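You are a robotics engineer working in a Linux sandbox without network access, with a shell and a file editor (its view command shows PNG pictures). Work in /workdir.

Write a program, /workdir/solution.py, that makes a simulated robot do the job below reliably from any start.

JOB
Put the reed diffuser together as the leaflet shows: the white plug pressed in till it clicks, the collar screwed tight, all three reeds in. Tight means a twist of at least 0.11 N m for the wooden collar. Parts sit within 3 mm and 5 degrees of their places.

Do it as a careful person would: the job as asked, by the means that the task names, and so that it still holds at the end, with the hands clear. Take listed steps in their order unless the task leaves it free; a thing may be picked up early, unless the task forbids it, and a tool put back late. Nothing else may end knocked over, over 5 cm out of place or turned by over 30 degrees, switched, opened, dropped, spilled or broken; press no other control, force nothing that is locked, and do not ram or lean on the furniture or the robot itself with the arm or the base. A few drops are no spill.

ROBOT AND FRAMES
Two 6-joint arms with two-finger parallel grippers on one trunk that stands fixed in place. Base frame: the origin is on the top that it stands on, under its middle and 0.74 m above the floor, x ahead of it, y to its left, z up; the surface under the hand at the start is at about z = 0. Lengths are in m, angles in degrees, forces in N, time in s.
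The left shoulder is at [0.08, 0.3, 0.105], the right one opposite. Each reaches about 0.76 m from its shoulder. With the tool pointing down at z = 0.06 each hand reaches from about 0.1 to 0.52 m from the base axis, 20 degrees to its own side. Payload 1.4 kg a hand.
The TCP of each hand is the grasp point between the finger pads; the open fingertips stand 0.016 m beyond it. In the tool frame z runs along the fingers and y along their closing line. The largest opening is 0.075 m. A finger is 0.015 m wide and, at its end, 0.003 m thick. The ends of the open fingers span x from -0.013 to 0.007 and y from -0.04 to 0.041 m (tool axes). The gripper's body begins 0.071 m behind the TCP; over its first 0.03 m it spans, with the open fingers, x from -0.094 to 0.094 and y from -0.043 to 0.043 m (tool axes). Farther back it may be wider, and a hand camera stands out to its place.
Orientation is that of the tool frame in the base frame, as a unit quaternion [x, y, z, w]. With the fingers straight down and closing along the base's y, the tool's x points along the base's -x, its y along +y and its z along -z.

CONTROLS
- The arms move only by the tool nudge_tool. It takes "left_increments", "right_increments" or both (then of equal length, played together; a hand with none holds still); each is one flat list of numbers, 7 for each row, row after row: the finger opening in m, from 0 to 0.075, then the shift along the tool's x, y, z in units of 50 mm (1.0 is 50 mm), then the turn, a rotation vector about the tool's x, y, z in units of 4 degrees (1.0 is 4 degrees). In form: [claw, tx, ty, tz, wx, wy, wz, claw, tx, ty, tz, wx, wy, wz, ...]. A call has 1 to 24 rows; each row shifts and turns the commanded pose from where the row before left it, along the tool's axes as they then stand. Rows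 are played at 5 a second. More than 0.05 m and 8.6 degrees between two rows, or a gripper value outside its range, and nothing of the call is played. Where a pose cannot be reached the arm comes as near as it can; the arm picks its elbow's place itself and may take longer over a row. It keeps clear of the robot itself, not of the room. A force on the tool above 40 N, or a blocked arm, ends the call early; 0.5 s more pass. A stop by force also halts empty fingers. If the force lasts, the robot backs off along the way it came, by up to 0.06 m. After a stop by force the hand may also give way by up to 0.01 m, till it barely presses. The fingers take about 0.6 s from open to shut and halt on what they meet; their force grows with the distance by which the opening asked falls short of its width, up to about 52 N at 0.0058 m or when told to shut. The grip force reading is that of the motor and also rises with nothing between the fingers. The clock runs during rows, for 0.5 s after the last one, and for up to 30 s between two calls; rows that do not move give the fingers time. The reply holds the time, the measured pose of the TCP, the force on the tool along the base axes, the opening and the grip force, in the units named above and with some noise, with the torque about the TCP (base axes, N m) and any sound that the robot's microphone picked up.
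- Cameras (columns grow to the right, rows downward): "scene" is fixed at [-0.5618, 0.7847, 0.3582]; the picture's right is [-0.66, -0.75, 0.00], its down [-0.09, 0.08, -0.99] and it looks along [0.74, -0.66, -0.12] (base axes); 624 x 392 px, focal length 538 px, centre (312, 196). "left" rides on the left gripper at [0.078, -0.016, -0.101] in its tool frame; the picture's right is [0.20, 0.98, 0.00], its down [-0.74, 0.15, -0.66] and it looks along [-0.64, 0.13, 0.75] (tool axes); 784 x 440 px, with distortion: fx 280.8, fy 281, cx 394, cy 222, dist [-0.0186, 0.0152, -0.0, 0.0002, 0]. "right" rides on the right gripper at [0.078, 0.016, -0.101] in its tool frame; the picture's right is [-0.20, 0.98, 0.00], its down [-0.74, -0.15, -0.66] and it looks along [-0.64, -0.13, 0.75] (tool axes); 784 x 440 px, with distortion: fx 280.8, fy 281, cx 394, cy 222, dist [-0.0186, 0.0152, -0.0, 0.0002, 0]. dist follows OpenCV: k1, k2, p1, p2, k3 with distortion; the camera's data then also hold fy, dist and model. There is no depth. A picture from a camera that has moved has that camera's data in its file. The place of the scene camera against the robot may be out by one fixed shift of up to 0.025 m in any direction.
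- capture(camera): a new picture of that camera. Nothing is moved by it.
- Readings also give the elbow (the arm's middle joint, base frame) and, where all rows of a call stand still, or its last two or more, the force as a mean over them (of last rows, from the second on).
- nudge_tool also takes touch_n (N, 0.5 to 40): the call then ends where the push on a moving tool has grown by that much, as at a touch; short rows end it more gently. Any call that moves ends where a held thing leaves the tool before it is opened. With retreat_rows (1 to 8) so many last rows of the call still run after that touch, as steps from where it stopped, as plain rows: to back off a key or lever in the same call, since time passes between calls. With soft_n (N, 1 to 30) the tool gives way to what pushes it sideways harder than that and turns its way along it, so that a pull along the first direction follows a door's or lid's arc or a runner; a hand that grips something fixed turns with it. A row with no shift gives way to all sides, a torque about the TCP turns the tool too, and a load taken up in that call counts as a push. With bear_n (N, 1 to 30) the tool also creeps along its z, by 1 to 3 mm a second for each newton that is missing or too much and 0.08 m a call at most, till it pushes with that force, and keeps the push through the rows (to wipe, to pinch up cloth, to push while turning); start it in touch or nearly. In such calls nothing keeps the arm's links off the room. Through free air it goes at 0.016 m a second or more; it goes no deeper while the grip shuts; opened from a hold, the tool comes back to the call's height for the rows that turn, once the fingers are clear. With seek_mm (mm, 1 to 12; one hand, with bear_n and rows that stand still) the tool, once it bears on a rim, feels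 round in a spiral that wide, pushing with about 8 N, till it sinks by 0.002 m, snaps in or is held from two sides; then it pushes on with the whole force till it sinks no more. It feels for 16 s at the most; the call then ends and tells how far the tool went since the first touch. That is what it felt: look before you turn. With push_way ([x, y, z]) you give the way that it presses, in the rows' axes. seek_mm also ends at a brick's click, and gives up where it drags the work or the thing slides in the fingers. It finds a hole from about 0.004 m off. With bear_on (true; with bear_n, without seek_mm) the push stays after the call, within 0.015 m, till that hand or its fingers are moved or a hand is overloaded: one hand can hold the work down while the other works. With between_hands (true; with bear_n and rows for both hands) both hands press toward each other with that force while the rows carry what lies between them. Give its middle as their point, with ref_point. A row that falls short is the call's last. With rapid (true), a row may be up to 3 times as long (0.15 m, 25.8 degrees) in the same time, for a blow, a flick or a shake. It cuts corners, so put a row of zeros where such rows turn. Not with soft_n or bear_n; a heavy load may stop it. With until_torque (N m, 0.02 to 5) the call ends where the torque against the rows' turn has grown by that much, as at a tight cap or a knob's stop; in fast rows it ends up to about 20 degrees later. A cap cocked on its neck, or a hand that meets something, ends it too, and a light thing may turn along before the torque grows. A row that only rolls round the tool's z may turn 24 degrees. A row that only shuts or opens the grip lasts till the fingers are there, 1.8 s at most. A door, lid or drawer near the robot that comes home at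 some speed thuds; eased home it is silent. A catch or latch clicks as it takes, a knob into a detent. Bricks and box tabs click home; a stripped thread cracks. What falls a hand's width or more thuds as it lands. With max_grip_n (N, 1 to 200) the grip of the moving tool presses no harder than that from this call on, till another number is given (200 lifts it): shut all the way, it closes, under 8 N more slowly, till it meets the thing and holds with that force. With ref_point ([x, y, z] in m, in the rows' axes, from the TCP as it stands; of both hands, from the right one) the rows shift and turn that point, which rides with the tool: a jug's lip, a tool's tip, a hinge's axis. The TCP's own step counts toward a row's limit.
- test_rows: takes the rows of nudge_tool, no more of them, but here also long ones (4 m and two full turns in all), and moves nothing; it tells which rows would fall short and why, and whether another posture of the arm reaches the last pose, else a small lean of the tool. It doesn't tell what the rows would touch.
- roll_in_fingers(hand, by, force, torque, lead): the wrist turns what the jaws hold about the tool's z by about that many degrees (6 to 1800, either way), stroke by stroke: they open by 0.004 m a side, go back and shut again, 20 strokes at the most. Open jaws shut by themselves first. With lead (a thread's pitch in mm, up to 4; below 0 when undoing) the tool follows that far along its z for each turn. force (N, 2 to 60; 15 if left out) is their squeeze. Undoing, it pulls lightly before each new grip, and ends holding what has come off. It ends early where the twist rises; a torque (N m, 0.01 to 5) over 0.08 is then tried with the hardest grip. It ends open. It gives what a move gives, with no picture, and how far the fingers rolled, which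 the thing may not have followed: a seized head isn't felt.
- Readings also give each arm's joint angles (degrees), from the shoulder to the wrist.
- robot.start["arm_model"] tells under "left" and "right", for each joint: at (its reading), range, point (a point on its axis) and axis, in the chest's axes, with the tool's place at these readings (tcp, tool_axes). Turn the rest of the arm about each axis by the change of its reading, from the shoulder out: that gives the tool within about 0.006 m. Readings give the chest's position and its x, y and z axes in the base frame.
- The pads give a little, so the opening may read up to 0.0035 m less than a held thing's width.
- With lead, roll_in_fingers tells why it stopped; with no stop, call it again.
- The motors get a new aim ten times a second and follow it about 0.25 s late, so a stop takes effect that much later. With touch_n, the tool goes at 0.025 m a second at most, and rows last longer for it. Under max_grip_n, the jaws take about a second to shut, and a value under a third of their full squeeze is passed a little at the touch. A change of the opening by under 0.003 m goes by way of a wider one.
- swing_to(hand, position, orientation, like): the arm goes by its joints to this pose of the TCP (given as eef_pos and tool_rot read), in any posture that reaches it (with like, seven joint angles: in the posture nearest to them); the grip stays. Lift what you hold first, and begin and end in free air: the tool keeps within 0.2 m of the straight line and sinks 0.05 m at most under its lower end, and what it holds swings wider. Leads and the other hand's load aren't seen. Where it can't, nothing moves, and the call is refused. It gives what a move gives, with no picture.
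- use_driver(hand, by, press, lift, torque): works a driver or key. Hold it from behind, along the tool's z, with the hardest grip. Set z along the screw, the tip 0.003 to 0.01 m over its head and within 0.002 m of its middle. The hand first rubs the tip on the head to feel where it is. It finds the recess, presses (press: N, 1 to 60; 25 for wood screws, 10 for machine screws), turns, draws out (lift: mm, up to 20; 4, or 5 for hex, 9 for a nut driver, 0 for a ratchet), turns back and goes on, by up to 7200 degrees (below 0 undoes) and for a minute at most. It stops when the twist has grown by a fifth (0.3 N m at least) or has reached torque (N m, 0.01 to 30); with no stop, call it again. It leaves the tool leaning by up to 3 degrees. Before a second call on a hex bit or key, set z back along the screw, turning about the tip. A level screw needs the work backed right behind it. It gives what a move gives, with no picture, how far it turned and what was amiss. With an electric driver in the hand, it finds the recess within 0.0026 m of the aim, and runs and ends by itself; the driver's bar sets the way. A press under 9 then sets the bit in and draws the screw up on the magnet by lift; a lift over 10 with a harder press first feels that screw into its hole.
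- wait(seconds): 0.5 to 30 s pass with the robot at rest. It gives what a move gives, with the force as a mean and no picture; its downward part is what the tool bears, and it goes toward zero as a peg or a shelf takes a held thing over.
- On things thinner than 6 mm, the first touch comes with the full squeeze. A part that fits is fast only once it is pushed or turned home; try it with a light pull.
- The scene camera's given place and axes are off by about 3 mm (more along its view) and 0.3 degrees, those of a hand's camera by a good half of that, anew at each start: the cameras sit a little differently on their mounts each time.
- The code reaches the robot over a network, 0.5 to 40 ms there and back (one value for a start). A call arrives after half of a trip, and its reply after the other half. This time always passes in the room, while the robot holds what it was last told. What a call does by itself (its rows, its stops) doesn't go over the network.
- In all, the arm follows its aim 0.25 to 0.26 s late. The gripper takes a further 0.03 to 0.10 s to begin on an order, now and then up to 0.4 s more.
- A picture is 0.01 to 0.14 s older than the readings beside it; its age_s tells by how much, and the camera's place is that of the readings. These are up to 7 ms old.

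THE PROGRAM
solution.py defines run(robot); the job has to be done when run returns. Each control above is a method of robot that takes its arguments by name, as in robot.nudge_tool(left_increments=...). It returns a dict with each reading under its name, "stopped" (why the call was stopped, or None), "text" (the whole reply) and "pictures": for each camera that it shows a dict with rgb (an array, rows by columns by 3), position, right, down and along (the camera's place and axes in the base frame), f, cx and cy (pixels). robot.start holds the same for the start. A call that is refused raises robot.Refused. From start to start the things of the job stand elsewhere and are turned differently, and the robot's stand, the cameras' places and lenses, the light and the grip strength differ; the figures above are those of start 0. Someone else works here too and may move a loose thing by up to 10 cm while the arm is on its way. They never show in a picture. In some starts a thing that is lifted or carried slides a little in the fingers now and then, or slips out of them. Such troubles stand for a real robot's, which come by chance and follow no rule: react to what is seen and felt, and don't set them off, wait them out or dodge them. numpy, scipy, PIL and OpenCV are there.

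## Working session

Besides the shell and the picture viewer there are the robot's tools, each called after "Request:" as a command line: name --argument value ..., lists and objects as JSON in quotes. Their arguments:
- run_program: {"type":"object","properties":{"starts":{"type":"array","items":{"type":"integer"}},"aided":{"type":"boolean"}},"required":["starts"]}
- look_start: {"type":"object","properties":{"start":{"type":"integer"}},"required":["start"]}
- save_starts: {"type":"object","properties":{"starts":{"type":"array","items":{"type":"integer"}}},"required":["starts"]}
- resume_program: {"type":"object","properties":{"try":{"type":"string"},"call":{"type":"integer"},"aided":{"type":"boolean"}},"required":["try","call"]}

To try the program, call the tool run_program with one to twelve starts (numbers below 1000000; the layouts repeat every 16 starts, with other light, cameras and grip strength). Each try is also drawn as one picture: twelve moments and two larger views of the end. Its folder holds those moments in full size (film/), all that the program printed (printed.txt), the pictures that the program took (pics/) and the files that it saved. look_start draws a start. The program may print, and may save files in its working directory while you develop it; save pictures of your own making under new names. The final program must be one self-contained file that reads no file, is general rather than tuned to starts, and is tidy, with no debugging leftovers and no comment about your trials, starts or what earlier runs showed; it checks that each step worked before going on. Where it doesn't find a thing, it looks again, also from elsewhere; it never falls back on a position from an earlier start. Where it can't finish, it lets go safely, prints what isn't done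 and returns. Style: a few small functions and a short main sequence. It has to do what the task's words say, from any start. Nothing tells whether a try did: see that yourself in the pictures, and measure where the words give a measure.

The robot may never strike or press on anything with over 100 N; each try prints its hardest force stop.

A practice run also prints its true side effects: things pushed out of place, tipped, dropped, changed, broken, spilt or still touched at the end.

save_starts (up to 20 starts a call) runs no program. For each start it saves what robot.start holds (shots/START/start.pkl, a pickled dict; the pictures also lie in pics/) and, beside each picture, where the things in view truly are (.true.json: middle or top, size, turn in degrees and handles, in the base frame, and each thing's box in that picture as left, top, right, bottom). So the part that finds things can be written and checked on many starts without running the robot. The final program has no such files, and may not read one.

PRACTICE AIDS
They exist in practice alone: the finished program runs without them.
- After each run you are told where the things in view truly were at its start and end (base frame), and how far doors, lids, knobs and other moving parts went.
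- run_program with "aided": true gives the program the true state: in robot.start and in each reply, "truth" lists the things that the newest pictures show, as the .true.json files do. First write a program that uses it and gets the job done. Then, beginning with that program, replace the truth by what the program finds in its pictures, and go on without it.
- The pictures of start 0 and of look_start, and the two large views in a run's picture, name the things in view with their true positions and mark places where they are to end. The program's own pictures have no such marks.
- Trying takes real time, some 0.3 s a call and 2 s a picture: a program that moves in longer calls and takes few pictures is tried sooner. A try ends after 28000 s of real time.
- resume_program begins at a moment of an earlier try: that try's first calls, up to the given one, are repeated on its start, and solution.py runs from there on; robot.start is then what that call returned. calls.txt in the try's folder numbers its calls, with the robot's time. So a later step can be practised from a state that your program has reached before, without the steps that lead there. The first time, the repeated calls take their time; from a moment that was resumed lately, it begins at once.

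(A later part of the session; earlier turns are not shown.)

```bash
cd /workdir && cat src/d_calibrate.py src/e_plan.py
```

```text
# ---------------------------------------------------------------- self-calibration

JOINT_PLAY = 0.07


def features(view):
    gray = cv2.cvtColor(view.rgb, cv2.COLOR_RGB2GRAY)
    sift = cv2.SIFT_create(2500, contrastThreshold=0.008, enable_precise_upscale=True)
    points, looks = sift.detectAndCompute(gray, cv2.erode(view.free, np.ones((7, 7))).astype(np.uint8))
    return view.local_rays([p.pt for p in points]), np.sqrt(looks / looks.sum(1, keepdims=True))


def match_views(views):
    """For each feature that two pictures share: their numbers and its rays in both cameras."""
    found, matches = [features(view) for view in views], []
    for a, b in itertools.combinations(range(len(views)), 2):
        likeness = found[a][1] @ found[b][1].T
        own, best = np.arange(len(likeness)), likeness.argmax(1)
        first = likeness[own, best]
        mutual = likeness.max(0)[best] == first
        likeness[own, best] = 0
        sure = mutual & (1 - first < 0.6 * (1 - likeness.max(1)))
        matches.append((np.full(sure.sum(), a), np.full(sure.sum(), b), found[a][0][sure], found[b][0][best[sure]]))
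    return [np.concatenate(column) for column in zip(*matches)]


def crossing(first, second, matches):
    """For each match, given the camera poses for its two sides: the place where its rays meet, by how many
    radians they miss each other, and by how many they miss meeting on the table."""
    a, b, ray_a, ray_b = matches
    ray_a, ray_b = np.einsum("nij,nj->ni", first[a, :3, :3], ray_a), np.einsum("nij,nj->ni", second[b, :3, :3], ray_b)
    eye_a, eye_b = first[a, :3, 3], second[b, :3, 3]
    base, normal = eye_b - eye_a, np.cross(ray_a, ray_b)
    spread = np.linalg.norm(normal, axis=1) + 1e-9
    depth_a, depth_b = ((np.cross(base, ray) * normal).sum(1) / spread ** 2 for ray in (ray_b, ray_a))
    places = (eye_a + ray_a * depth_a[:, None] + eye_b + ray_b * depth_b[:, None]) / 2
    scale = np.hypot(depth_a, depth_b) + 1e-9
    apart = np.where(np.minimum(depth_a, depth_b) > 0.08, (base * normal).sum(1) / spread / scale, 1.0)
    on_table = (places[:, 0] > -0.1) & (places[:, 0] < 0.45) & (abs(places[:, 1]) < 0.5) & (abs(places[:, 2]) < 0.025) & (abs(apart) < 0.005)
    return places, apart, np.where(on_table, places[:, 2] * spread / scale, 1.0)


def calibrate(arms, views):
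    """Finds each arm's errors from features that the pictures share. Returns the places of those features."""
    matches, count = match_views(views), len(ERROR_MEAN)
    spread = np.r_[ERROR_SPREAD, ERROR_SPREAD, np.full(6 * len(views), JOINT_PLAY)]
    nudges = [shift(step[:3], np.degrees(step[3:])) for step in np.eye(6) * 1e-6]

    def poses_for(x):
        for arm, error in zip(arms, (x * spread)[:2 * count].reshape(2, -1)):
            arm.set_error(ERROR_MEAN + error)
        for view, play in zip(views, (x * spread)[2 * count:].reshape(-1, 6)):
            view.place(play)
        return np.array([view.pose for view in views])

    def misses(first, second):
        return np.concatenate(crossing(first, second, matches)[1:])

    x = np.zeros(len(spread))
    still = np.linalg.inv(poses_for(x))
    moves = np.array([still @ poses_for(step) for step in np.eye(len(x)) * 1e-3]).reshape(-1, 4, 4)
    slopes = np.c_[moves[:, :3, 3], Rotation.from_matrix(moves[:, :3, :3]).as_rotvec()].reshape(len(x), -1).T / 1e-3
    columns = np.tile(np.c_[matches[0][:, None] * 6 + np.arange(6), matches[1][:, None] * 6 + np.arange(6)], (2, 1))
    for pixels in (30, 20, 12, 8, 5, 3, 2, 2, 1.5, 1.5, 1, 1, 0.7, 0.7, 0.7, 0.7, 0.7):
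        poses, tolerance = poses_for(x), pixels / views[0].focal[0]
        miss = misses(poses, poses)
        change = np.array([misses(poses @ n, poses) for n in nudges] + [misses(poses, poses @ n) for n in nudges]).T - miss[:, None]
        weight = (abs(change).max(1) < 1e-3) / (1 + (miss / tolerance) ** 2) / tolerance
        jacobian = np.zeros((len(miss), 6 * len(views)))
        np.put_along_axis(jacobian, columns, change * weight[:, None] / 1e-6, axis=1)
        normal, gradient = slopes.T @ (jacobian.T @ jacobian) @ slopes, slopes.T @ (jacobian.T @ (miss * weight))
        x -= np.linalg.solve(normal + np.eye(len(x)), gradient + x)
    poses = poses_for(x)
    places, apart, _ = crossing(poses, poses, matches)
    return places[abs(apart) < tolerance]


# ---------------------------------------------------------------- keeping clear

# Balls (x, y, z, radius) in the tool frame; those of a finger are counted from its pad.
FINGER_BALLS = np.array([[-0.001, 0.002, 0.012, 0.004], [-0.003, 0.003, 0.0, 0.008], [-0.007, 0.006, -0.019, 0.012],
                         [-0.011, 0.010, -0.039, 0.017], [-0.005, 0.015, -0.056, 0.016], [-0.04, 0.014, -0.06, 0.02],
                         [-0.075, 0.014, -0.068, 0.018]])
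BODY_BALLS = np.array([[x, y, -0.086, 0.023] for x in (-0.018, -0.07) for y in (-0.025, 0.025)]
                      + [[-0.044, 0, z, 0.033] for z in (-0.12, -0.16)] + [[-0.082, 0, -0.1, 0.018], [0.005, 0, -0.125, 0.012], [0.03, 0, -0.12, 0.014], [0.052, 0, -0.116, 0.016]])
STAND = [([0, 0, 0], [0, 0, 0.1], 0.055), ([0, 0, 0.05], [-0.15, 0, 0.6], 0.035)] + [([0.06, y, 0], [0.06, y, 0.08], 0.05) for y in (-0.3, 0.3)]
PARK = np.array([-10.0, -25, 85, 80, 90, 0])
ABOVE_BOTTLE = 0.12
RIM_TOP, PLUG_TOP_LOOSE, PLUG_TOP, COLLAR_TOP_LOOSE, COLLAR_TOP, REED_TOP = 0.1, 0.111, 0.108, 0.119, 0.113, 0.183
PITCH, SECTOR_RADIUS = 0.003, 0.0058


def balls_of(arm, q, opening, load=()):
    """The arm as balls: the fingers first, then the load, the hand, wrist, forearm and upper arm."""
    shoulder, elbow, pitch, wrist, tool = arm.links(q)
    finger = FINGER_BALLS + [0, opening / 2, 0, 0]
    hand = np.vstack([finger, finger * [1, -1, 1, 1], *load, BODY_BALLS, [*arm.mount[:3, 3] + [0.005, 0, -0.007], 0.021]])
    centres = [carry(tool, hand[:, :3]), carry(pitch, [[0, 0, 0], [-0.06, 0, WRIST]]),
               carry(elbow, [[-0.055 * (1 - k / 5), 0, 0.05 * k] for k in range(5)]),
               carry(shoulder, [[0, 0, 0.053 * k] for k in range(6)])]
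    return np.vstack(centres), np.r_[hand[:, 3], 0.042, 0.038, 0.06, [0.04] * 4, 0.055, [0.045] * 4, 0.055]


def distance_to_rods(points, rods):
    """From each point to the nearest of some cylinders (one end, other end, radius)."""
    start, end, radius = (np.array(column, float) for column in zip(*rods))
    way, offset = unit(end - start), points[:, None] - (start + end) / 2
    along = abs((offset * way).sum(2))
    across = np.sqrt(np.maximum((offset ** 2).sum(2) - along ** 2, 0))
    return np.hypot(np.maximum(across - radius, 0), np.maximum(along - np.linalg.norm(end - start, axis=1) / 2, 0)).min(1)


class Thing:
    """A loose thing, and where it was last seen."""

    def __init__(self, name, shape):
        self.name, self.shape, self.pose, self.fitted = name, shape, None, False
        self.tries = 0  # how often the robot has set out to fit it

    def middle(self):
        return self.shape.middle(self.pose)


class Room:
    """The arms and what they work on and must keep clear of."""

    def __init__(self, robot):
        self.arms = [Arm(robot, "left"), Arm(robot, "right")]
        self.bottle, self.plug, self.collar = Thing("bottle", BOTTLE), Thing("plug", PLUG), Thing("collar", COLLAR)
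        self.reeds = [Thing("reed", REED) for _ in range(3)]
        self.things = [self.bottle, self.plug, self.collar, *self.reeds]
        self.leaflet, self.sockets, self.boards = None, [], None
        self.turned = 0.0  # by how many degrees the collar has been screwed down

    def other(self, arm):
        return self.arms[arm is self.arms[0]]

    def holder(self, thing):
        return next((arm for arm in self.arms if arm.held is thing), None)

    def head(self):
        """What now forms the top of the bottle."""
        return next((thing for thing in (self.collar, self.plug) if thing.fitted), self.bottle)

    def has_clicked(self):
        return any(sound in arm.heard for arm in self.arms for sound in ("snap", "click"))

    def head_top(self):
        if self.collar.fitted:
            return max(COLLAR_TOP_LOOSE - PITCH * self.turned / 360, COLLAR_TOP)
        return (PLUG_TOP if self.has_clicked() else PLUG_TOP_LOOSE) if self.plug.fitted else RIM_TOP

    def note_head(self, pose):
        """Notes where on the table the bottle's head is, and with it all that is fitted."""
        place = pose[:3, 3] * LEVEL
        for thing in self.things:
            if thing.fitted:
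                thing.pose = shift(place - self.bottle.pose[:3, 3] * LEVEL) @ thing.pose
        self.bottle.pose = shift(place + UP * RIM_TOP)
        self.head().pose = shift(place + UP * self.head_top())

    def rods(self, skip=()):
        standing = [thing for thing in self.things if thing.pose is not None and thing not in skip and not self.holder(thing)]
        return STAND + self.sockets + [rod for thing in standing for rod in thing.shape.rods(thing.pose)]

    def distance_to_leaflet(self, points):
        local = carry(np.linalg.inv(self.leaflet), points)
        slope = np.arctan2(0.0965, 0.265)
        faces = [(abs(local[:, 0]) - 0.0965) * np.cos(slope) + local[:, 2] * np.sin(slope), abs(local[:, 1]) - 0.215, local[:, 2] - 0.265]
        return np.maximum(np.linalg.norm(np.maximum(faces, 0), axis=0) * 0.9, np.max(faces, axis=0))

    def gauge(self, arm, opening=None, skip=(), load=(), others=(), high=False):
        """A function that tells the arm's clearance at given joint angles. Others are further postures of the other
        arm. With high, all that is lower than the bottle counts as tight, as things there may have been moved."""
        opening, rods, other = arm.width() if opening is None else opening, self.rods(skip), self.other(arm)
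        other_load = other.held.shape.balls(other.hold) if other.held else ()
        blocked = [balls_of(other, q, OPEN, other_load) for q in (other.joints(), *others)]
        other_centres, other_radii = (np.concatenate(column) for column in zip(*blocked))

        def clearance(q):
            if not arm.spare_range(q) > 0.5:
                return -1.0
            centres, radii = balls_of(arm, q, opening, load)
            points, low = centres[:-6], 2 * len(FINGER_BALLS) + len(load)
            free = np.min([distance_to_rods(points, rods), self.distance_to_leaflet(points), 0.62 - points[:, 0], 0.58 - abs(points[:, 1]),
                           points[:, 2] + np.where(np.arange(len(points)) < low, 0.015, -0.005),
                           (cdist(points, other_centres) - other_radii).min(1) - 0.01], axis=0) - radii[:-6]
            own = cdist(centres[:-13], centres[-6:]) - radii[:-13, None] - radii[-6:] - 0.005
            height = max((points[:, 2] - radii[:-6]).min() - ABOVE_BOTTLE + 0.02, 0.01) if high else 1.0
            return min(free.min(), own.min(), height)
        return clearance


def find_route(clearance, start, goal, margin=0.02):
    """Stations in joint space from start to goal that keep the margin, or None."""
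    ends = [(start, min(clearance(start), margin) - 0.002), (goal, min(clearance(goal), margin) - 0.002)]

    def is_free(a, b):
        count = int(abs(b - a).max() / 2) + 2
        for q in np.linspace(a, b, count)[np.argsort(np.arange(count) % 5, kind="stable")]:
            if clearance(q) < min(margin, *(least + abs(q - end).max() * 0.001 for end, least in ends)):
                return False
        return True

    if is_free(start, goal):
        return [goal]
    trees = [[[start]], [[goal]]]
    for attempt in range(800):
        grown, other = trees[attempt % 2], trees[1 - attempt % 2]
        target = start + (goal - start) * RANDOM.random() + RANDOM.normal([0, -12, -5, -5, 0, 0], 15 + attempt / 50)
        branch = min(grown, key=lambda b: np.linalg.norm(b[-1] - target))
        target = branch[-1] + (target - branch[-1]) * RANDOM.uniform(0.3, 1)
        if clearance(target) > 0 and is_free(branch[-1], target):
            grown.append(branch + [target])
            near = min(other, key=lambda b: np.linalg.norm(b[-1] - target))
            if is_free(target, near[-1]):
                route = (grown[-1] + near[::-1])[::1 if attempt % 2 == 0 else -1]
                for k in range(len(route) - 2, 0, -1):
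                    if is_free(route[k - 1], route[k + 1]):
                        del route[k]
                return route[1:]
    return None


def route_to(room, arm, goal):
    """Stations that take the arm to these joint angles through free air, if need be by way of its parking place; or None."""
    start, opening = arm.joints(), max(arm.width(), arm.opening)
    load = arm.held.shape.balls(arm.hold) if arm.held else ()
    for high, margin, stops in ((True, 0.02, [goal]), (False, 0.012, [goal]), (False, 0.008, [PARK, goal])):
        clearance = room.gauge(arm, opening, load=load, high=high)
        legs = [clearance(end) > 0 and find_route(clearance, begin, end, margin) for begin, end in zip([start, *stops], stops)]
        if all(legs):
            return sum(legs, [])
    return None


def travel(room, arm, goal):
    route = route_to(room, arm, goal)
    if route is None:
        raise Setback(f"the {arm.side} arm has no free way")
    arm.relax()
    arm.swing(*route)
```

```bash
cd /workdir && cat src/f_fit.py src/g_find.py
```

```text
# ---------------------------------------------------------------- laying the parts onto pictures

BLACK = 0.53  # a reed is darker than this


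def best_step(misses, x, weight):
    """One Gauss-Newton step for unknowns that are scaled by how well they were known before."""
    miss = misses(x)
    slopes = np.array([misses(x + step) - miss for step in np.eye(len(x)) * 1e-3]).T / 1e-3
    return x - np.linalg.solve(slopes.T * weight @ slopes + np.eye(len(x)), slopes.T * weight @ miss + x)


def crosswise(along):
    return unit(along)[..., ::-1] * [1, -1]


class Shape:
    """A round part as tubes (inner radius, outer radius, bottom, top) and the circles (radius, z) that show as
    edges, in mm. Its frame lies in the middle of its top face. It is held at a depth under that face, with the
    fingertips that far past its axis."""

    def __init__(self, tubes, circles, depth=0, past=0):
        self.tubes, self.circles = np.array(tubes) / 1000, np.array(circles) / 1000
        self.radius, self.height = self.tubes[:, 1].max(), -self.tubes[:, 2].min()
        self.depth, self.past = depth / 1000, past / 1000

    def rods(self, pose):
        return [(carry(pose, UP * bottom), carry(pose, UP * top), radius) for _, radius, bottom, top in self.tubes]

    def balls(self, pose):
        return [[*self.middle(pose), np.hypot(self.radius, self.height / 2)]]

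    def corners(self, pose):
        ring = around(np.arange(0, 360, 20))
        return carry(pose, np.vstack([ring * tube[1] + UP * z for tube in self.tubes for z in tube[2:]]))

    def middle(self, pose):
        return carry(pose, -UP * self.height / 2)

    def seen_in(self, views, pose):
        """The views that show a fair share of the part, the nearest first."""
        views = [view for view in views if view.shows(self.corners(pose)).mean() > 0.2]
        return sorted(views, key=lambda view: np.linalg.norm(view.origin - self.middle(pose)))

    def edges(self, eye):
        """The points of its edges that can be seen from a place in its own frame, and their directions."""
        outward = around(np.arange(0, 360, 7.5))
        points = [outward * radius + UP * z for radius, z in self.circles]
        tangents = [np.cross(UP, outward)] * len(self.circles)
        for _, radius, bottom, top in self.tubes:
            if np.hypot(*eye[:2]) > 2 * radius:
                heights = np.arange(bottom + 0.002, top - 0.001, 0.002)
                for angle in np.arctan2(eye[1], eye[0]) + np.array([1, -1]) * np.arccos(radius / np.hypot(*eye[:2])):
                    points.append(radius * around(np.degrees(angle)) + UP * heights[:, None])
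                    tangents.append(np.tile(UP, (len(heights), 1)))
        points, tangents = np.vstack(points), np.vstack(tangents)
        seen = ~self.hides(points, eye)
        return points[seen], tangents[seen]

    def hides(self, points, eye):
        steps = points[:, None] + unit(eye - points)[:, None] * np.geomspace(0.0004, 0.05, 24)[:, None]
        radius, z = np.hypot(steps[..., 0], steps[..., 1]), steps[..., 2]
        return np.any([((radius > inner) & (radius < outer - 1e-5) & (z > bottom) & (z < top)).any(1)
                       for inner, outer, bottom, top in self.tubes], axis=0)

    def evidence(self, view, pixels, normals):
        """How much these pixels look like an edge across the normals."""
        return np.linalg.norm(view.colours(pixels + normals) - view.colours(pixels - normals), axis=-1)

    def outline(self, view, pose):
        """The edge points in view, their pixels and their normals."""
        points, tangents = self.edges(carry(np.linalg.inv(pose), view.origin))
        shown = view.shows(carry(pose, points))
        points, tangents = points[shown], tangents[shown]
        pixels = view.project(carry(pose, points))
        return points, pixels, crosswise(view.project(carry(pose, points + 1e-4 * tangents)) - pixels)

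    def slide(self, views, pose, reach):
        """Tries the part, turned as it is, at all places within this reach (x, y, z). Returns the best and its merit."""
        offsets = np.array(list(itertools.product(*(np.linspace(-r, r, 2 * round(r / 0.0015) + 1) for r in reach))))
        total, count, middle = np.zeros(len(offsets)), 20, self.middle(pose)
        for view in views:
            _, pixels, normals = (column[::2] for column in self.outline(view, pose))
            moves, which = np.unique((view.project(middle + offsets) - view.project(middle)).round() @ [1, 1j], return_inverse=True)
            probes = pixels + np.c_[moves.real, moves.imag][:, None]
            total, count = total + np.clip(self.evidence(view, probes, normals), 0, 0.1).sum(1)[which], count + len(pixels)
        return shift(offsets[total.argmax()]) @ pose, total.max() / count

    def trace(self, view, pose, reach):
        """For the edge points in view: the point, the pixel of the best edge near it, its normal and its evidence."""
        points, pixels, normals = self.outline(view, pose)
        offsets = np.arange(-2 * reach, 2 * reach + 0.01, 0.25 if reach < 2 else 0.5)
        probes = pixels[:, None] + normals[:, None] * offsets[:, None]
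        strength = sum(self.evidence(view, probes + side * crosswise(normals)[:, None], normals[:, None]) for side in (-1, 0, 1)) / 3
        padded = np.pad(strength, ((0, 0), (1, 1)), constant_values=9)
        strength = strength * ((strength >= padded[:, :-2]) & (strength >= padded[:, 2:]))
        best = (np.minimum(strength, 0.1 + strength / 4) * np.exp(-(offsets / reach) ** 2 / 2)).argmax(1)
        return points, pixels + normals * offsets[best, None], normals, strength[np.arange(len(best)), best]

    def fit(self, views, pose, spread):
        """Lays the part's edges onto those in the pictures. Spread is how well its place (m) and its lean (degrees)
        are known. Returns the pose and the share of its edges that were found."""
        spread, x, pivot = np.array(spread), np.zeros(5), shift(self.middle(pose))

        def posed(x):
            lean = pose[:3, :2] @ (x * spread)[3:]
            return pivot @ shift((x * spread)[:3], lean) @ shift(-pivot[:3, 3]) @ pose

        def misses(x):
            now = posed(x)
            return np.concatenate([((view.project(carry(now, points)) - pixels) * normals).sum(1)
                                   for view, points, pixels, normals, _ in traces])

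        views = self.seen_in(views, pose)
        for reach in (3, 2, 1.5, 1, 1):
            traces = [(view, *self.trace(view, posed(x), reach)) for view in views]
            strength = np.concatenate([[]] + [trace[4] for trace in traces])
            if len(strength) < 12:
                return pose, 0.0
            for _ in range(2):
                x = best_step(misses, x, np.clip(strength / 0.1, 0, 1) ** 2 / (reach ** 2 + 4 * misses(x) ** 2))
        return posed(x), np.mean((abs(misses(x)) < 1) * np.clip(strength / 0.06, 0, 1))

    def agreement(self, views, pose):
        """The share of the part's edges that the nearest views show, when each may be a little out."""
        return np.mean([self.fit([view], pose, (0.002, 0.002, 0.002, 0.1, 0.1))[1] for view in self.seen_in(views, pose)[:8]] or [0.0])


class Glass(Shape):
    """The bottle, of which only the rim shows, as a thin dark line."""

    def corners(self, pose):
        return carry(pose, self.edges(UP)[0])

    def middle(self, pose):
        return pose[:3, 3]

    def edges(self, eye):
        outward = around(np.arange(0, 360, 5))
        return outward * self.circles[0, 0], np.cross(UP, outward)

    def evidence(self, view, pixels, normals):
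        left, middle, right = (view.colours(pixels + side * normals).mean(-1) for side in (-2, 0, 2))
        return 2 * np.minimum(left, right) - 2 * middle


class Reed(Shape):
    """A thin dark rod."""

    def balls(self, pose):
        return [[*carry(pose, -UP * z), 0.004] for z in np.linspace(0.002, self.height - 0.002, 15)]

    def slide(self, views, pose, reach):
        return pose, 0.0

    def trace(self, view, pose, reach):
        """Like an edge's trace, for the rod's middle line and its two ends."""
        points = -UP * np.linspace(0.03, 0.97, 48)[:, None] * self.height
        points = points[view.shows(carry(pose, points)) & (carry(pose, points)[:, 2] > self.hidden_under(pose))]
        if len(points) < 6:
            return points[:0], np.zeros((0, 2)), np.zeros((0, 2)), np.zeros(0)
        places = carry(pose, points)
        pixels = view.project(places)
        normals = crosswise(view.project(places + 1e-4 * pose[:3, 2]) - pixels)
        aside = unit(np.cross(pose[:3, 2], places - view.origin)) * self.radius
        half = abs(((view.project(places + aside) - pixels) * normals).sum(1))[:, None]
        offsets = np.linspace(-3 * reach, 3 * reach, 41)

        def gray(aside):
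            return view.colours(pixels[:, None] + normals[:, None] * (offsets + aside)[..., None]).mean(-1)
        left, right = gray(-half - 1) - gray(-half + 1), gray(half + 1) - gray(half - 1)
        dark = (2 * np.minimum(left, right) + left + right) / 4
        along, ends = (points[:, 2] - points[0, 2]) / (points[-1, 2] - points[0, 2]), np.arange(len(offsets))
        lines = (ends[:, None, None] * (1 - along) + ends[None, :, None] * along).round().astype(int).reshape(-1, len(points))
        liking = np.minimum(dark, 0.1 + dark / 4) * np.exp(-(offsets / reach) ** 2 / 30)
        line = lines[liking[np.arange(len(points)), lines].sum(1).argmax()]
        near = np.where(abs(ends - line[:, None]) * reach <= 6, dark, -1)
        traces = [(points, pixels + normals * offsets[near.argmax(1), None], normals, near.max(1))]
        traces += [self.trace_end(view, pose, end, way) for end, way in ((0 * UP, UP), (-UP * self.height, -UP)) if reach < 3]
        return [np.concatenate(column) for column in zip(*traces)]

    def fit(self, views, pose, spread):
        pose, quality = super().fit(views, pose, spread)
        excess = self.excess(views, pose)
        return super().fit(views, pose @ shift(-UP * excess), spread) if abs(excess) > 0.006 else (pose, quality)

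    def excess(self, views, pose):
        """How far the rod's colour goes on past its lower end; 0 where that does not show."""
        steps = np.arange(-0.05, 0.04, 0.001)
        places, votes = carry(pose, -UP * (self.height + steps[:, None])), 0 * steps
        for view in views:
            colours, shown = view.colours(view.project(places)), view.shows(places)
            if shown[:10].all() and colours[:10].max() < BLACK:
                votes += shown * np.where(np.linalg.norm(colours - colours[:10].mean(0), axis=1) < 0.08, 1, -3)
        last = np.cumsum(votes).argmax()
        return steps[last] if places[:, 2].min() > self.hidden_under(pose) and votes[last + 1:last + 5].sum() < 0 < votes[last] else 0.0

    def agreement(self, views, pose):
        """The share of the rod that is black in nearly all views, of which it takes three."""
        traces = [(view, self.trace(view, pose, 3)) for view in self.seen_in(views, pose)[:10]]
        shares = [np.mean((view.colours(pixels).max(-1) < BLACK) & (strength > 0.04)) for view, (_, pixels, _, strength) in traces if len(pixels)]
        return sorted(shares)[len(shares) // 5] if len(shares) >= 3 else 0.0

    def hidden_under(self, pose):
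        """The height up to which a standing reed may be hidden in its socket."""
        return 0.045 if tilt_of(pose) < 10 else -1.0

    def trace_end(self, view, pose, end, outward):
        """The end lies where the colour stops being that of the rod."""
        sight = end - carry(np.linalg.inv(pose), view.origin)
        end = end + unit(sight * LEVEL) * self.radius * np.sign(-sight @ outward)
        places = carry(pose, end + outward * np.arange(-0.018, 0.01, 0.0002)[:, None])
        pixels = view.project(places)
        colours = view.colours(pixels)
        unlike = np.minimum(np.linalg.norm(colours - np.median(colours[:40], axis=0), axis=1), 0.16)
        last = np.cumsum(0.08 - unlike).argmax()
        usable = view.shows(places).all() and places[:, 2].min() > self.hidden_under(pose) and 30 < last < len(places) - 5
        return [np.repeat([value], 4 * usable, axis=0) for value in (end, pixels[last], unit(pixels[-1] - pixels[0]), 0.1)]

    def corners(self, pose):
        return carry(pose, np.vstack([around(np.arange(0, 360, 90)) * self.radius - UP * z for z in np.linspace(0, self.height, 15)]))


PLUG = Shape([(9.5, 14.7, -8, 0), (9.5, 11.9, -20, -8)], [(14.7, 0), (9.5, 0), (14.7, -8), (11.9, -20), (9.5, -20)], depth=4, past=3)
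COLLAR = Shape([(10.8, 21.3, -4, 0), (17.5, 21.3, -28.5, -4)], [(21.3, 0), (10.8, 0), (21.3, -28.5), (17.5, -28.5)], depth=10, past=8)
BOTTLE = Glass([(12, 15, -18, 0), (0, 29, -100, -18)], [(13.2, 0)])
REED = Reed([(0, 2.5, -175, 0)], [], depth=45, past=10)


# ---------------------------------------------------------------- finding things on the table

CELL = 0.002
GRID = np.stack(np.meshgrid(np.arange(-0.1, 0.66, CELL), np.arange(-0.56, 0.56, CELL), [0.0], indexing="ij"), -1)[:, :, 0]
BOARD_HEIGHT = 0.009
SURE = {PLUG: 0.66, COLLAR: 0.66, BOTTLE: 0.5, REED: 0.7}  # the share of a part's edges that has to be found in a search
SEEN = {PLUG: 0.53, COLLAR: 0.53, BOTTLE: 0.32, REED: 0.4}  # the same where the part is expected


def overlay(views, z, likeness):
    """A plan of the level plane at this height: the mean of a likeness over the views that show each place."""
    total, count = 0.0, 1.0
    for view in views:
        pixels = view.project(GRID + UP * z).astype(np.float32)
        shown = cv2.remap(view.free, pixels, None, cv2.INTER_LINEAR) > 0.99
        total = total + shown * likeness(view, lambda image: cv2.remap(image, pixels, None, cv2.INTER_LINEAR))
        count = count + shown
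    return (total / count).astype(np.float32)


def standing_out(image, kind, size):
    return cv2.morphologyEx(image, kind, np.ones((size, size)))


def small_and_white(view, plan):
    return np.minimum(standing_out(plan(view.tones.min(2)), cv2.MORPH_TOPHAT, 17), 0.2)


def blueness(view, plan):
    """Blue against red, where the table has 1."""
    red, _, blue = cv2.split(plan(view.tones))
    ratio, table = blue / (red + 0.01), (red > 0.45) & (GRID[..., 0] > 0) & (GRID[..., 0] < 0.42)
    return ratio / np.percentile(ratio[table], 35) if table.sum() > 100 else 0 * ratio


def small_and_brown(view, plan):
    return np.minimum(standing_out(plan(view.tones[..., 1]), cv2.MORPH_BLACKHAT, 33), 0.25) * (blueness(view, plan) < 1.27)


def thin_and_dark(view, plan):
    return plan(np.minimum(standing_out(view.tones.mean(2), cv2.MORPH_BLACKHAT, 5), 0.1))


def like_paper(view, plan):
    return (abs(blueness(view, plan) - 1.35) < 0.17) & (plan(view.tones[..., 0]) > 0.5)


def like_board(view, plan):
    return (blueness(view, plan) > 1.3) & (plan(view.tones[..., 2]) > 0.35)


def ring(outer, inner=-1.0):
    """A kernel that takes the mean over a ring or a disc."""
    steps = np.arange(-16, 17) * CELL
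    radius = np.hypot(steps[:, None], steps)
    weights = np.clip((outer - radius) / CELL + 0.5, 0, 1) - np.clip((inner - radius) / CELL + 0.5, 0, 1)
    return weights / weights.sum()


LOOKS = {PLUG: (small_and_white, 2 * ring(0.015) - ring(0.025)),
         COLLAR: (small_and_brown, 2 * ring(0.021) - ring(0.03)),
         BOTTLE: (thin_and_dark, ring(0.0147, 0.0117) - ring(0.019, 0.008))}


def spots(views, shape, z, allowed, count):
    """The places at this height that look most like the part."""
    likeness, kernel = LOOKS[shape]
    response = cv2.filter2D(overlay(views, z, likeness), -1, kernel) * allowed
    best = response.max()
    for _ in range(count):
        spot = GRID[np.unravel_index(response.argmax(), response.shape)]
        if response.max() > 0.5 * best > 0:
            yield spot + UP * z
        response[np.linalg.norm(GRID - spot, axis=2) < 0.03] = 0


def resting_poses(shape, spot):
    """The ways in which a part may lie there: upright, askew, upside down or on its side."""
    axes = [UP, *unit(UP + 0.3 * around(np.arange(0, 360, 60))), -UP, *around(np.arange(0, 360, 30))]
    return [stood_along(spot, axis) @ shift(UP * shape.height / 2) for axis in axes]


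def best_fit(views, shape, guesses, reach, lean):
    """The best fit from any of these first guesses, whose places may be out by this reach and axes by this lean."""
    views = shape.seen_in(views, guesses[0])[:8]
    rough = sorted((shape.slide(views[:5], guess, reach) for guess in guesses), key=lambda fit: -fit[1])
    fits = [shape.fit(views, pose, (*np.minimum(reach, 0.003) + 1e-5, *np.broadcast_to(lean, 2))) for pose, _ in rough[:3]]
    return max(fits, key=lambda fit: fit[1])


def find_leaflet(views):
    """The leaflet's pose, from the front edge of its foot."""
    paper, steps, best = overlay(views, 0.006, like_paper), np.arange(-125, 126) * CELL, (-np.inf, None)
    for yaw in range(-30, 31, 2):
        ahead, aside = (steps[:, None] * axis[0] + steps * axis[1] for axis in around(np.array([yaw, yaw + 90])))
        inside = (ahead > 0) & (ahead < 0.02) & (abs(aside) < 0.21)
        outside = (abs(ahead) < 0.02) & (abs(aside) < 0.24) & ~inside
        response = cv2.filter2D(paper, -1, (inside * 1.0 - outside) / inside.sum(), borderType=cv2.BORDER_CONSTANT)
        if response.max() > best[0]:
            foot = GRID[np.unravel_index(response.argmax(), response.shape)]
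            best = response.max(), shift(foot) @ turn("z", yaw) @ shift([0.0945, 0, 0])
    return best[1]


def dark_voxels(views):
    """The places over the table that lie on a thin black line in most of the views that show them."""
    places = np.stack(np.meshgrid(np.arange(0, 0.54, 0.004), np.arange(-0.5, 0.5, 0.004), np.arange(0.003, 0.19, 0.005)), -1)
    places = places.reshape(-1, 3).astype(np.float32)
    hits, misses = np.zeros((2, len(places)))
    for view in views:
        gray = view.tones.max(2)
        lines = (standing_out(gray, cv2.MORPH_BLACKHAT, 15) > 0.3 * gray + 0.03).astype(np.uint8)
        pixels = view.project(places)
        hit = sample(cv2.dilate(lines, np.ones((3, 3))).astype(np.float32), pixels) > 0.5
        shown = sample(view.free * (cv2.blur(gray, (21, 21)) > 0.4), pixels) > 0.99
        hits, misses = hits + (shown & hit), misses + (shown & ~hit)
        places, hits, misses = (column[misses < 3] for column in (places, hits, misses))
    return places[(hits >= 3) & (hits > 2.5 * misses)].astype(float)


def rows_of_voxels(places):
    """Reed poses along straight rows of voxels, the longest first."""
    for _ in range(10):
        if len(places) < 12:
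            return
        rows, apart = [], cdist(places, places)
        pairs = np.argwhere((apart > 0.05) & (apart < REED.height))
        for a, b in RANDOM.permutation(pairs)[:1500]:
            way = unit(places[b] - places[a])
            along = (places - (places[a] + places[b]) / 2) @ way
            near = (np.linalg.norm(np.cross(places - places[a], way), axis=1) < 0.004) & (abs(along) < 0.14)
            rows.append((len(np.unique(along[near] // 0.007)), near))
        length, near = max(rows, key=lambda row: row[0], default=(0, None))
        if length < 8:
            return
        centre = places[near].mean(0)
        way = np.linalg.svd(places[near] - centre)[2][0]
        way = way * np.sign(way[2] + 1e-9)
        yield stood_along(centre + way * ((places[near] - centre) @ way).max(), way)
        places = places[distance_to_rods(places, [(centre - way * 0.17, centre + way * 0.17, 0.014)]) > 0]


def open_table(room, points):
    """Which of these points lie over the table, away from the robot and the leaflet."""
    upper_arms = [(*balls_of(arm, arm.joints(), OPEN)[0][[-6, -1]], 0.05) for arm in room.arms]
    return ((points[:, 0] > -0.03) & (points[:, 0] < 0.58) & (abs(points[:, 1]) < 0.5)
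            & (room.distance_to_leaflet(points) > 0.008) & (distance_to_rods(points, STAND + upper_arms) > 0.003))


def find_part(room, views, shape, heights, upright=False, riders=()):
    """The pose of a round part whose middle is at about one of these heights, or None. Riders are blocks that stand on it."""
    allowed, fits = open_table(room, GRID.reshape(-1, 3)).reshape(GRID.shape[:2]), []
    for z in heights:
        for spot in spots(views, shape, z, allowed, 4):
            if sum(view.shows(spot) for view in views) >= 3 and not any(quality > SURE[shape] + 0.15 for _, quality in fits):
                standing = shift(spot - shape.middle(np.eye(4)))
                guesses, reach, lean = ([standing], 0.002, 0.1) if upright else (resting_poses(shape, spot), 0.007, 8)
                pose, _ = best_fit(views, shape, guesses, (0.012, 0.012, reach), lean)
                fits.append((pose, shape.agreement([view.without(*(block + pose[:3, 3] for block in riders)) for view in views], pose)))
    pose, quality = max(fits, key=lambda fit: fit[1], default=(None, 0))
    return pose if quality > SURE[shape] else None


def in_its_socket(pose):
    """A reed that stands upright, set to the height that its socket gives it."""
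    return pose @ shift(UP * (BOARD_HEIGHT + REED.height - pose[2, 3])) if tilt_of(pose) < 10 else pose


def find_reeds(room, views):
    """The poses of the reeds that are not in the bottle, the surest first."""
    places = dark_voxels(views)
    places = places[open_table(room, places)]
    if room.collar.fitted:
        places = places[(np.linalg.norm((places - room.bottle.middle()) * LEVEL, axis=1) > 0.035) | (places[:, 2] < 0.02)]
    poses = [in_its_socket(best_fit(views, REED, [in_its_socket(guess)], (0.005,) * 3, 5)[0]) for guess in rows_of_voxels(places)]
    resting = [pose for pose in poses if -0.006 < REED.corners(pose)[:, 2].min() < 0.02 and open_table(room, REED.corners(pose)).mean() > 0.7]
    found = []
    for pose, quality in sorted(((pose, REED.agreement(views, pose)) for pose in resting), key=lambda fit: -fit[1]):
        apart = not found or distance_to_rods(REED.corners(pose), [REED.rods(other)[0] for other in found]).mean() > 0.006
        if quality > SURE[REED] and apart:
            found.append(pose)
    return found
```

```bash
cd /workdir && cat src/h_choose.py src/i_look.py
```

```text
# ---------------------------------------------------------------- choosing grips, stances and viewpoints

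SPINS = np.arange(0, 360, 7.5)
EASY = 0.02


def ease(arm, clearance, tools):
    """How much room the arm has in the tightest of these poses, up to EASY; not above 0 if it cannot take one."""
    path, least = [], EASY
    for tool in tools:
        path.append(arm.solve(tool))
        least = min(least, (arm.spare_range(path[-1]) - 3) * 0.002)
        if least <= 0:
            return 0.0
    return min(least, *(clearance(q) - 0.005 for q in path))


def hold_for(shape, lean):
    """The part's pose in the tool frame when it is held with the fingers leaning by this much from its axis."""
    return np.linalg.inv(tool_pose(-UP * shape.depth, 0, lean) @ shift(UP * (shape.past - FINGERTIP)))


def opening_for(shape):
    return min(2 * shape.radius + 0.024, OPEN)


def backed_off(tool):
    """The tool drawn back along its fingers till they are higher than the bottle."""
    return tool @ shift(-UP * max(0.05, (ABOVE_BOTTLE + 0.02 - tool[2, 3]) / max(-tool[2, 2], 0.5)))


def way_out(tool, shape, hold):
    """The poses that lift a held part out of where it sits, and higher than the bottle."""
    lowest = shape.corners(backed_off(tool) @ hold)[:, 2].min()
    return [shift(UP * 0.05) @ tool, shift(UP * max(0.0, ABOVE_BOTTLE - lowest)) @ backed_off(tool)]


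def clear_of_floor(tool, floor):
    """The tool drawn back, if need be, till its fingertips are just over this height."""
    lowest = carry(tool, FINGER_CORNERS[:2])[:, 2].min()
    return tool @ shift(UP * max(floor + 0.001 - lowest, 0) / tool[2, 2])


def best_pick(room, arm, thing, pose, lean):
    """The ease and the tool pose of the easiest way to take a thing that lies so, with this lean."""
    shape, best = thing.shape, (0.0, None)
    empty = room.gauge(arm, opening_for(shape), skip=[thing, room.bottle] if shape.middle(pose)[2] > 0.1 else [thing])
    hold, floor = hold_for(shape, lean), shape.corners(pose)[:, 2].min()
    loaded = room.gauge(arm, 2 * shape.radius, skip=[thing], load=shape.balls(hold))
    for spin in SPINS:
        tool = pose @ turn("z", spin) @ np.linalg.inv(hold)
        if tool[2, 2] < -0.3 and abs(tool[2, 1]) < 0.35:
            tool = clear_of_floor(tool, floor)
            room_left = ease(arm, empty, [backed_off(tool), tool, tool @ shift(-UP * 0.03)])
            if room_left > 0:
                first, last = way_out(tool, shape, hold)
                room_left = min(room_left, ease(arm, loaded, [first, *line_between(first, last, 0.03)]))
            merit = room_left and room_left - 0.004 * abs(tool[2, 1]) + 2e-5 * arm.spare_range(arm.solve(tool))
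            best = max(best, (merit, tool), key=lambda pick: pick[0])
    return best


def stances(room, arm, shape, hold, places, opening=None):
    """For each of SPINS, the ease of holding a part upright with its top at each of these places and letting it go."""
    clearance = room.gauge(arm, opening or 2 * shape.radius + 0.016, skip=[room.bottle, room.plug, room.collar] if shape is not REED else ())
    eases = []
    for spin in SPINS:
        tools = [shift(place) @ turn("z", spin) @ np.linalg.inv(hold) for place in places]
        eases.append(ease(arm, clearance, [*tools, backed_off(tools[-1])]))
    return np.array(eases)


def best_stance(eases):
    """The ease and the spin in the middle of the easiest stretch."""
    smooth = sum(np.roll(eases, step) for step in range(-3, 4)) / 7
    best = np.argmax(np.where(eases > 0, eases + smooth, -1))
    return eases[best], SPINS[best]


def longest_stroke(eases):
    """The spin from which the longest clockwise turn can be made, and its length in degrees."""
    lengths = [len(list(itertools.takewhile(lambda k: eases[k] > 0.002, range(first, first - 21, -1)))) for first in range(len(SPINS))]
    return SPINS[np.argmax(lengths)], max(max(lengths) - 1, 0) * SPINS[1]


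def choose_stroke(room):
    """The arm that can turn the bottle's head farthest, its first pose against the head and the length of that turn."""
    head, options = room.head(), []
    for arm, lean in itertools.product(room.arms, range(0, 61, 10)):
        hold = hold_for(head.shape, lean)
        spin, length = longest_stroke(stances(room, arm, head.shape, hold, [head.pose[:3, 3]], opening_for(head.shape)))
        options.append((length and length + 100 - abs(lean - 10) * 1.5, arm, turn("z", spin) @ np.linalg.inv(hold), length))
    merit, *best = max(options, key=lambda option: option[0])
    if not merit:
        raise Stuck(f"there is no room to work on the {head.name}")
    return best


def bare_spots(room):
    """Places on the table that are away from the boards and from all things, the nearest to the table's middle first."""
    bare = cv2.dilate(room.boards.astype(np.uint8), np.ones((25, 25)))[::20, ::20] == 0
    places = GRID[::20, ::20][bare]
    places = places[open_table(room, places) & (distance_to_rods(places, room.rods()) > 0.05) & (room.distance_to_leaflet(places) > 0.08)]
    return places[np.argsort(np.linalg.norm(places - [0.28, 0, 0], axis=1))]


def choose_laying(room, arm, shape, hold):
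    """A tool pose that lays a held part on a bare spot, upright if that can be done and else on its side; or None."""
    clearance = room.gauge(arm, 2 * shape.radius + 0.016, load=shape.balls(hold) if shape is REED else ())
    for tilt, spot in itertools.product((90, 70) if shape is REED else (0, 90), bare_spots(room)[:25:3]):
        lying = turn("y", tilt) @ shift(UP * shape.depth)
        lying = shift(-UP * shape.corners(lying)[:, 2].min()) @ lying
        tools = [shift(spot + UP * 0.002) @ turn("z", spin) @ lying @ np.linalg.inv(hold) for spin in SPINS[::2]]
        eases = [tool[2, 2] < -0.3 and ease(arm, clearance, [way_out(tool, shape, hold)[1], tool, shift(UP * 0.05) @ tool]) for tool in tools]
        if max(eases) > 0.003:
            return tools[np.argmax(eases)]
    return None


def choose_pick(room, thing, use):
    """The arm and the tool pose of the best grip on a thing, or None twice. Use rates a hold for what follows.
    A lying reed may be taken at either end; that end then counts as its top."""
    best, poses, tilt = (0.0, None, None, thing.pose), [thing.pose], tilt_of(thing.pose)
    if thing.shape is REED and tilt > 60:
        poses.append(thing.pose @ shift(-UP * REED.height) @ turn("x", 180))
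    for arm, lean in itertools.product(room.arms, range(0, 181, 10)):
        room_to_watch = min(np.linalg.norm((room.other(arm).foot[:3, 3] - room.bottle.middle()) * LEVEL) / 0.28, 1)
        liking = room_to_watch / (1 + abs(lean - 15) / 100)
        for pose in poses if tilt - 55 <= lean <= tilt + 72 and liking * EASY / 2 > best[0] else ():
            room_left, tool = best_pick(room, arm, thing, pose, lean)
            if room_left > 0 and (later := use(arm, hold_for(thing.shape, lean))) > 0:
                best = max(best, (liking / (1 / room_left + 1 / later), arm, tool, pose), key=lambda pick: pick[0])
    _, arm, tool, thing.pose = best
    return arm, tool


def viewpoints(room, arm, points, elevations, nearest=0.15, others=()):
    """Postures from which the arm's camera has these points in its picture and a free sight of the first:
    (merit, joint angles, direction to the camera)."""
    clearance, other, found = room.gauge(arm, OPEN, others=others), room.other(arm), []
    centres, radii = balls_of(other, other.joints(), other.width())
    ranges = [(-180, 180), (0, 85), (-110, 110), (-1.15, 1.15), (-0.55, 0.1), (nearest, 0.48)]
    for heading, lean, roll, right, down, distance in RANDOM.uniform(*np.transpose(ranges), (20000, 6)):
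        tool = tool_pose(0, heading, lean) @ turn("z", roll)
        lens = tool @ arm.lens()
        way = -lens[:3, :3] @ unit(np.array([right, down, 1]))
        tool[:3, 3] = points[0] + way * distance - lens[:3, 3]
        if not (elevations[0] < np.degrees(np.arcsin(way[2])) < elevations[1] and tool[2, 3] > ABOVE_BOTTLE + 0.02):
            continue
        q, sight = arm.solve(tool), points[0] + way * np.arange(0.05, distance, 0.015)[:, None]
        if arm.spare_range(q) > 2 and arm.would_see(tool, points):
            free_sight = min((cdist(sight, centres) - radii).min(), room.distance_to_leaflet(sight).min(), distance_to_rods(sight, STAND).min())
            if free_sight > 0.005 and (free := clearance(q)) > 0.022:
                found.append((min(free, 0.04) + min(free_sight, 0.03) - 0.25 * distance - abs(q - PARK).sum() * 4e-5, q, way))
        if len(found) == 150:
            break
    return found


def column(point, heights, radius):
    """Points round an upright column: its middle line at the first height, then its rims at the others."""
    return point + np.vstack([UP * heights[0], *(around(np.arange(0, 360, 60)) * radius + UP * z for z in heights[1:])])


def spread_out(found, count):
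    """Of these viewpoints, some good ones that see from different sides."""
    def merit_of(group):
        crossings = [min(abs(np.cross(unit(a[2] * LEVEL), unit(b[2] * LEVEL))[2]), 0.9) for a, b in itertools.combinations(group, 2)]
        return np.mean([merit for merit, _, _ in group]) + 0.1 * min(crossings, default=0)

    sides = {round(np.degrees(np.arctan2(way[1], way[0])) / 15): (merit, q, way) for merit, q, way in sorted(found, key=lambda v: v[0])}
    return [q for _, q, _ in max(itertools.combinations(sides.values(), min(count, len(sides))), key=merit_of)] if sides else []


# ---------------------------------------------------------------- looking

SURVEY = np.array([[-15.0, -29, 99, 77, 80, -102], [-5, -10, 83, 83, 92, -108], [53, -25, 115, 74, 130, -108],
                   [55, -6, 74, 80, 97, -93], [57, -16, 92, 78, 74, -13], [34, -3, 81, 82, 58, 67],
                   [39, -1, 90, 76, 62, 99], [35, 16, 41, 83, 51, 101], [-24, -30, 102, 76, 71, 48]])


class Stuck(Exception):
    """The job cannot be finished."""


def get_bearings(room):
    """Lifts the hands, looks the table over from above, calibrates the arms and finds everything."""
    views = [arm.first_view for arm in room.arms]
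    for arm in room.arms:
        start = arm.pose()[:3, 3]
        arm.move(tool_pose(start + UP * 0.03, 0, 10), tool_pose(start * LEVEL + [-0.01, 0, 0.27], 0, 35), step=0.03)
        arm.swing(PARK)
    for arm in room.arms:
        for q in SURVEY:
            arm.swing(q)
            views.append(arm.look())
        arm.swing(PARK)
    calibrate(room.arms, views)
    room.leaflet, room.boards = find_leaflet(views), overlay(views, BOARD_HEIGHT, like_board) > 0.4
    missed = [thing for thing in (room.plug, room.collar, room.bottle, room.reeds[0]) if not locate(room, thing, views)]
    for thing in missed:
        search(room, thing, views)


def look_from(room, arm, postures):
    """The views from those of these postures that the arm can get to."""
    views, postures = [], list(postures)
    while postures:
        postures.sort(key=lambda q: abs(q - arm.joints()).sum())
        if room.gauge(arm, OPEN)(goal := postures.pop(0)) > 0.01:
            arm.opening = OPEN
            travel(room, arm, goal)
            views.append(arm.look())
    return views


def look_with_free_hands(room, postures_for):
    views = []
    for arm in room.arms:
        if not arm.held:
            views += look_from(room, arm, postures_for(arm))
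            travel(room, arm, PARK)
    return views


def look_around(room, point):
    count = 4 if any(arm.held for arm in room.arms) else 3
    return look_with_free_hands(room, lambda arm: spread_out(viewpoints(room, arm, column(point, (0, 0), 0.05), (30, 80), 0.26), count))


def search(room, thing, views=()):
    """Looks for a thing near its last place, then over the whole table, then into the table's corners."""
    places = [] if thing.pose is None else [thing.middle() * LEVEL + UP * 0.04]
    places += [None, [0.2, 0.4, 0], [0.2, -0.4, 0], [0.1, 0, 0], [0.42, 0.2, 0], [0.42, -0.2, 0]]
    for place in places:
        views = [*views, *(look_with_free_hands(room, lambda arm: SURVEY) if place is None else look_around(room, np.array(place)))]
        if locate(room, thing, views):
            return
    raise Stuck(f"the {thing.name} cannot be found")


def locate(room, thing, views):
    """Notes where a thing is, if these views show it."""
    if thing is room.bottle:
        return locate_bottle(room, views)
    if thing.shape is REED:
        loose, found = [reed for reed in room.reeds if not reed.fitted], find_reeds(room, views)
        for reed, pose in zip(loose, found if len(found) >= len(loose) else ()):
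            reed.pose = pose
            if tilt_of(pose) < 10:
                room.sockets.append((carry(pose, -UP * 0.185), carry(pose, -UP * 0.145), 0.009))
        return len(found) >= len(loose)
    pose = find_part(room, views, thing.shape, (thing.shape.height * 0.75, 0.115))
    thing.pose = thing.pose if pose is None else pose
    return pose is not None


def locate_bottle(room, views):
    """The bottle is told by its head, or by the next part if that has fallen onto it."""
    head = room.head()
    pose = find_part(room, views, head.shape, [head.shape.middle(shift(UP * room.head_top()))[2]], upright=True)
    if pose is None and head is not room.collar:
        shape = PLUG if head is room.bottle else COLLAR
        fallen = find_part(room, views, shape, [0.115])
        pose = None if fallen is None else shift(shape.middle(fallen))
    if pose is not None:
        room.note_head(pose)
    return pose is not None


def fitted_reeds(room):
    """The corners of what stands out of the bottle."""
    corners = [REED.corners(reed.pose) for reed in room.reeds if reed.fitted]
    return [points[points[:, 2] > PLUG_TOP - 0.012] for points in corners]


def from_two_sides(views, point):
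    ways = [unit((view.origin - point) * LEVEL) for view in views]
    return any(abs(np.cross(a, b)[2]) > 0.3 for a, b in itertools.combinations(ways, 2))


def align_on_head(room, views, hidden=()):
    """Finds the bottle's head anew and turns each view till it shows the head exactly there."""
    head, aligned = room.head(), []
    clear = [view.without(*hidden, *fitted_reeds(room)) for view in views]
    pose, _ = best_fit(clear, head.shape, [head.pose], (0.008, 0.008, 0.0), 0.1)
    for view, part in zip(views, clear):
        seen, quality = best_fit([part], head.shape, [pose], (0.003, 0.003, 0.001), 0.1)
        if quality > SURE[head.shape] - 0.1 and len(head.shape.outline(part, seen)[0]) >= 24:
            view = copy.copy(view)
            twist = np.degrees(np.cross(unit(pose[:3, 3] - view.origin), unit(seen[:3, 3] - view.origin)))
            view.pose = shift(view.origin, -twist) @ shift(-view.origin) @ view.pose
            aligned.append(view)
    if not from_two_sides(aligned, pose[:3, 3]):
        raise Setback("the bottle is not seen where it was")
    room.note_head(pose)
    return aligned


def inspect(room):
    """Close views of the bottle's head from above and from several sides."""
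    points, count = column(room.head().pose[:3, 3], (0.015, -0.02, 0.06), 0.02), 3 if any(arm.held for arm in room.arms) else 2
    return align_on_head(room, look_with_free_hands(room, lambda arm: spread_out(viewpoints(room, arm, points, (48, 72)), count)))


def rib_heading(room, views):
    """The heading of one of the plug's three ribs, which show light through the collar's hole."""
    pose = room.collar.pose
    points = (around(np.arange(0, 360, 2))[:, None] * np.arange(0.002, 0.0086, 0.0005)[:, None] - UP * (COLLAR_TOP - PLUG_TOP + 0.003)).reshape(-1, 3)
    total, count = 0.0, 0.01
    for view in views:
        shown = view.without(*fitted_reeds(room)).shows(carry(pose, points)) & ~COLLAR.hides(points, view.origin - pose[:3, 3])
        light = view.colours(view.project(carry(pose, points))).min(-1)
        total, count = total + shown * (light - (light * shown).sum() / (shown.sum() + 0.01)), count + shown
    light = total.reshape(3, 60, -1).sum((0, 2)) / np.reshape(count, (3, 60, -1)).sum((0, 2))
    ridge = sum(np.roll(light, step) for step in range(-3, 4)) / 7 - (np.roll(light, 12) + np.roll(light, -12)) / 2
    return 2.0 * ridge.argmax()


def standing_reed(views, top, sector):
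    """The pose of a reed that stands out of the collar's top in this sector, however it leans, or None."""
    slopes = np.array([[x, y, 1] for x, y in itertools.product(np.linspace(-0.07, 0.07, 9), repeat=2)])
    feet = top + 1.25 * sector + np.vstack([0 * UP, 0.0013 * around(np.arange(0, 360, 60))])
    lines = feet[:, None, None] + slopes[:, None] * np.arange(0.002, 0.06, 0.003)[:, None]
    shares = []
    for view in views:
        wood = np.median(view.colours(view.project(top + 0.016 * around(SPINS)))[:, 0])
        black, shown = view.colours(view.project(lines)).max(-1) < 0.8 * wood, view.shows(lines)
        shares.append(((black & shown).sum(-1) + 1) / (shown.sum(-1) + 1))
    share = np.min(shares, axis=0)
    if share.max() < 0.8:
        return None
    first, last = lines[share > share.max() - 0.06].mean(0)[[0, -1]]
    return stood_along(first + unit(last - first) * (REED_TOP - first[2]), last - first)


def free_sectors(room):
    """Looks into the collar, notes the reeds in it and returns the level offsets of the sectors that have none."""
    views = inspect(room)
    offsets = SECTOR_RADIUS * around(rib_heading(room, views) + np.array([60, 180, 300]))
    poses = [standing_reed(views, room.collar.pose[:3, 3], offset) for offset in offsets]
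    room.reeds.sort(key=lambda reed: (bool(room.holder(reed)), not reed.fitted, np.linalg.norm(reed.middle() - room.bottle.middle())))
    for reed, pose in itertools.zip_longest(room.reeds, [pose for pose in poses if pose is not None]):
        reed.fitted = pose is not None
        reed.pose = pose if reed.fitted else reed.pose
    return [offset for offset, pose in zip(offsets, poses) if pose is None]
```

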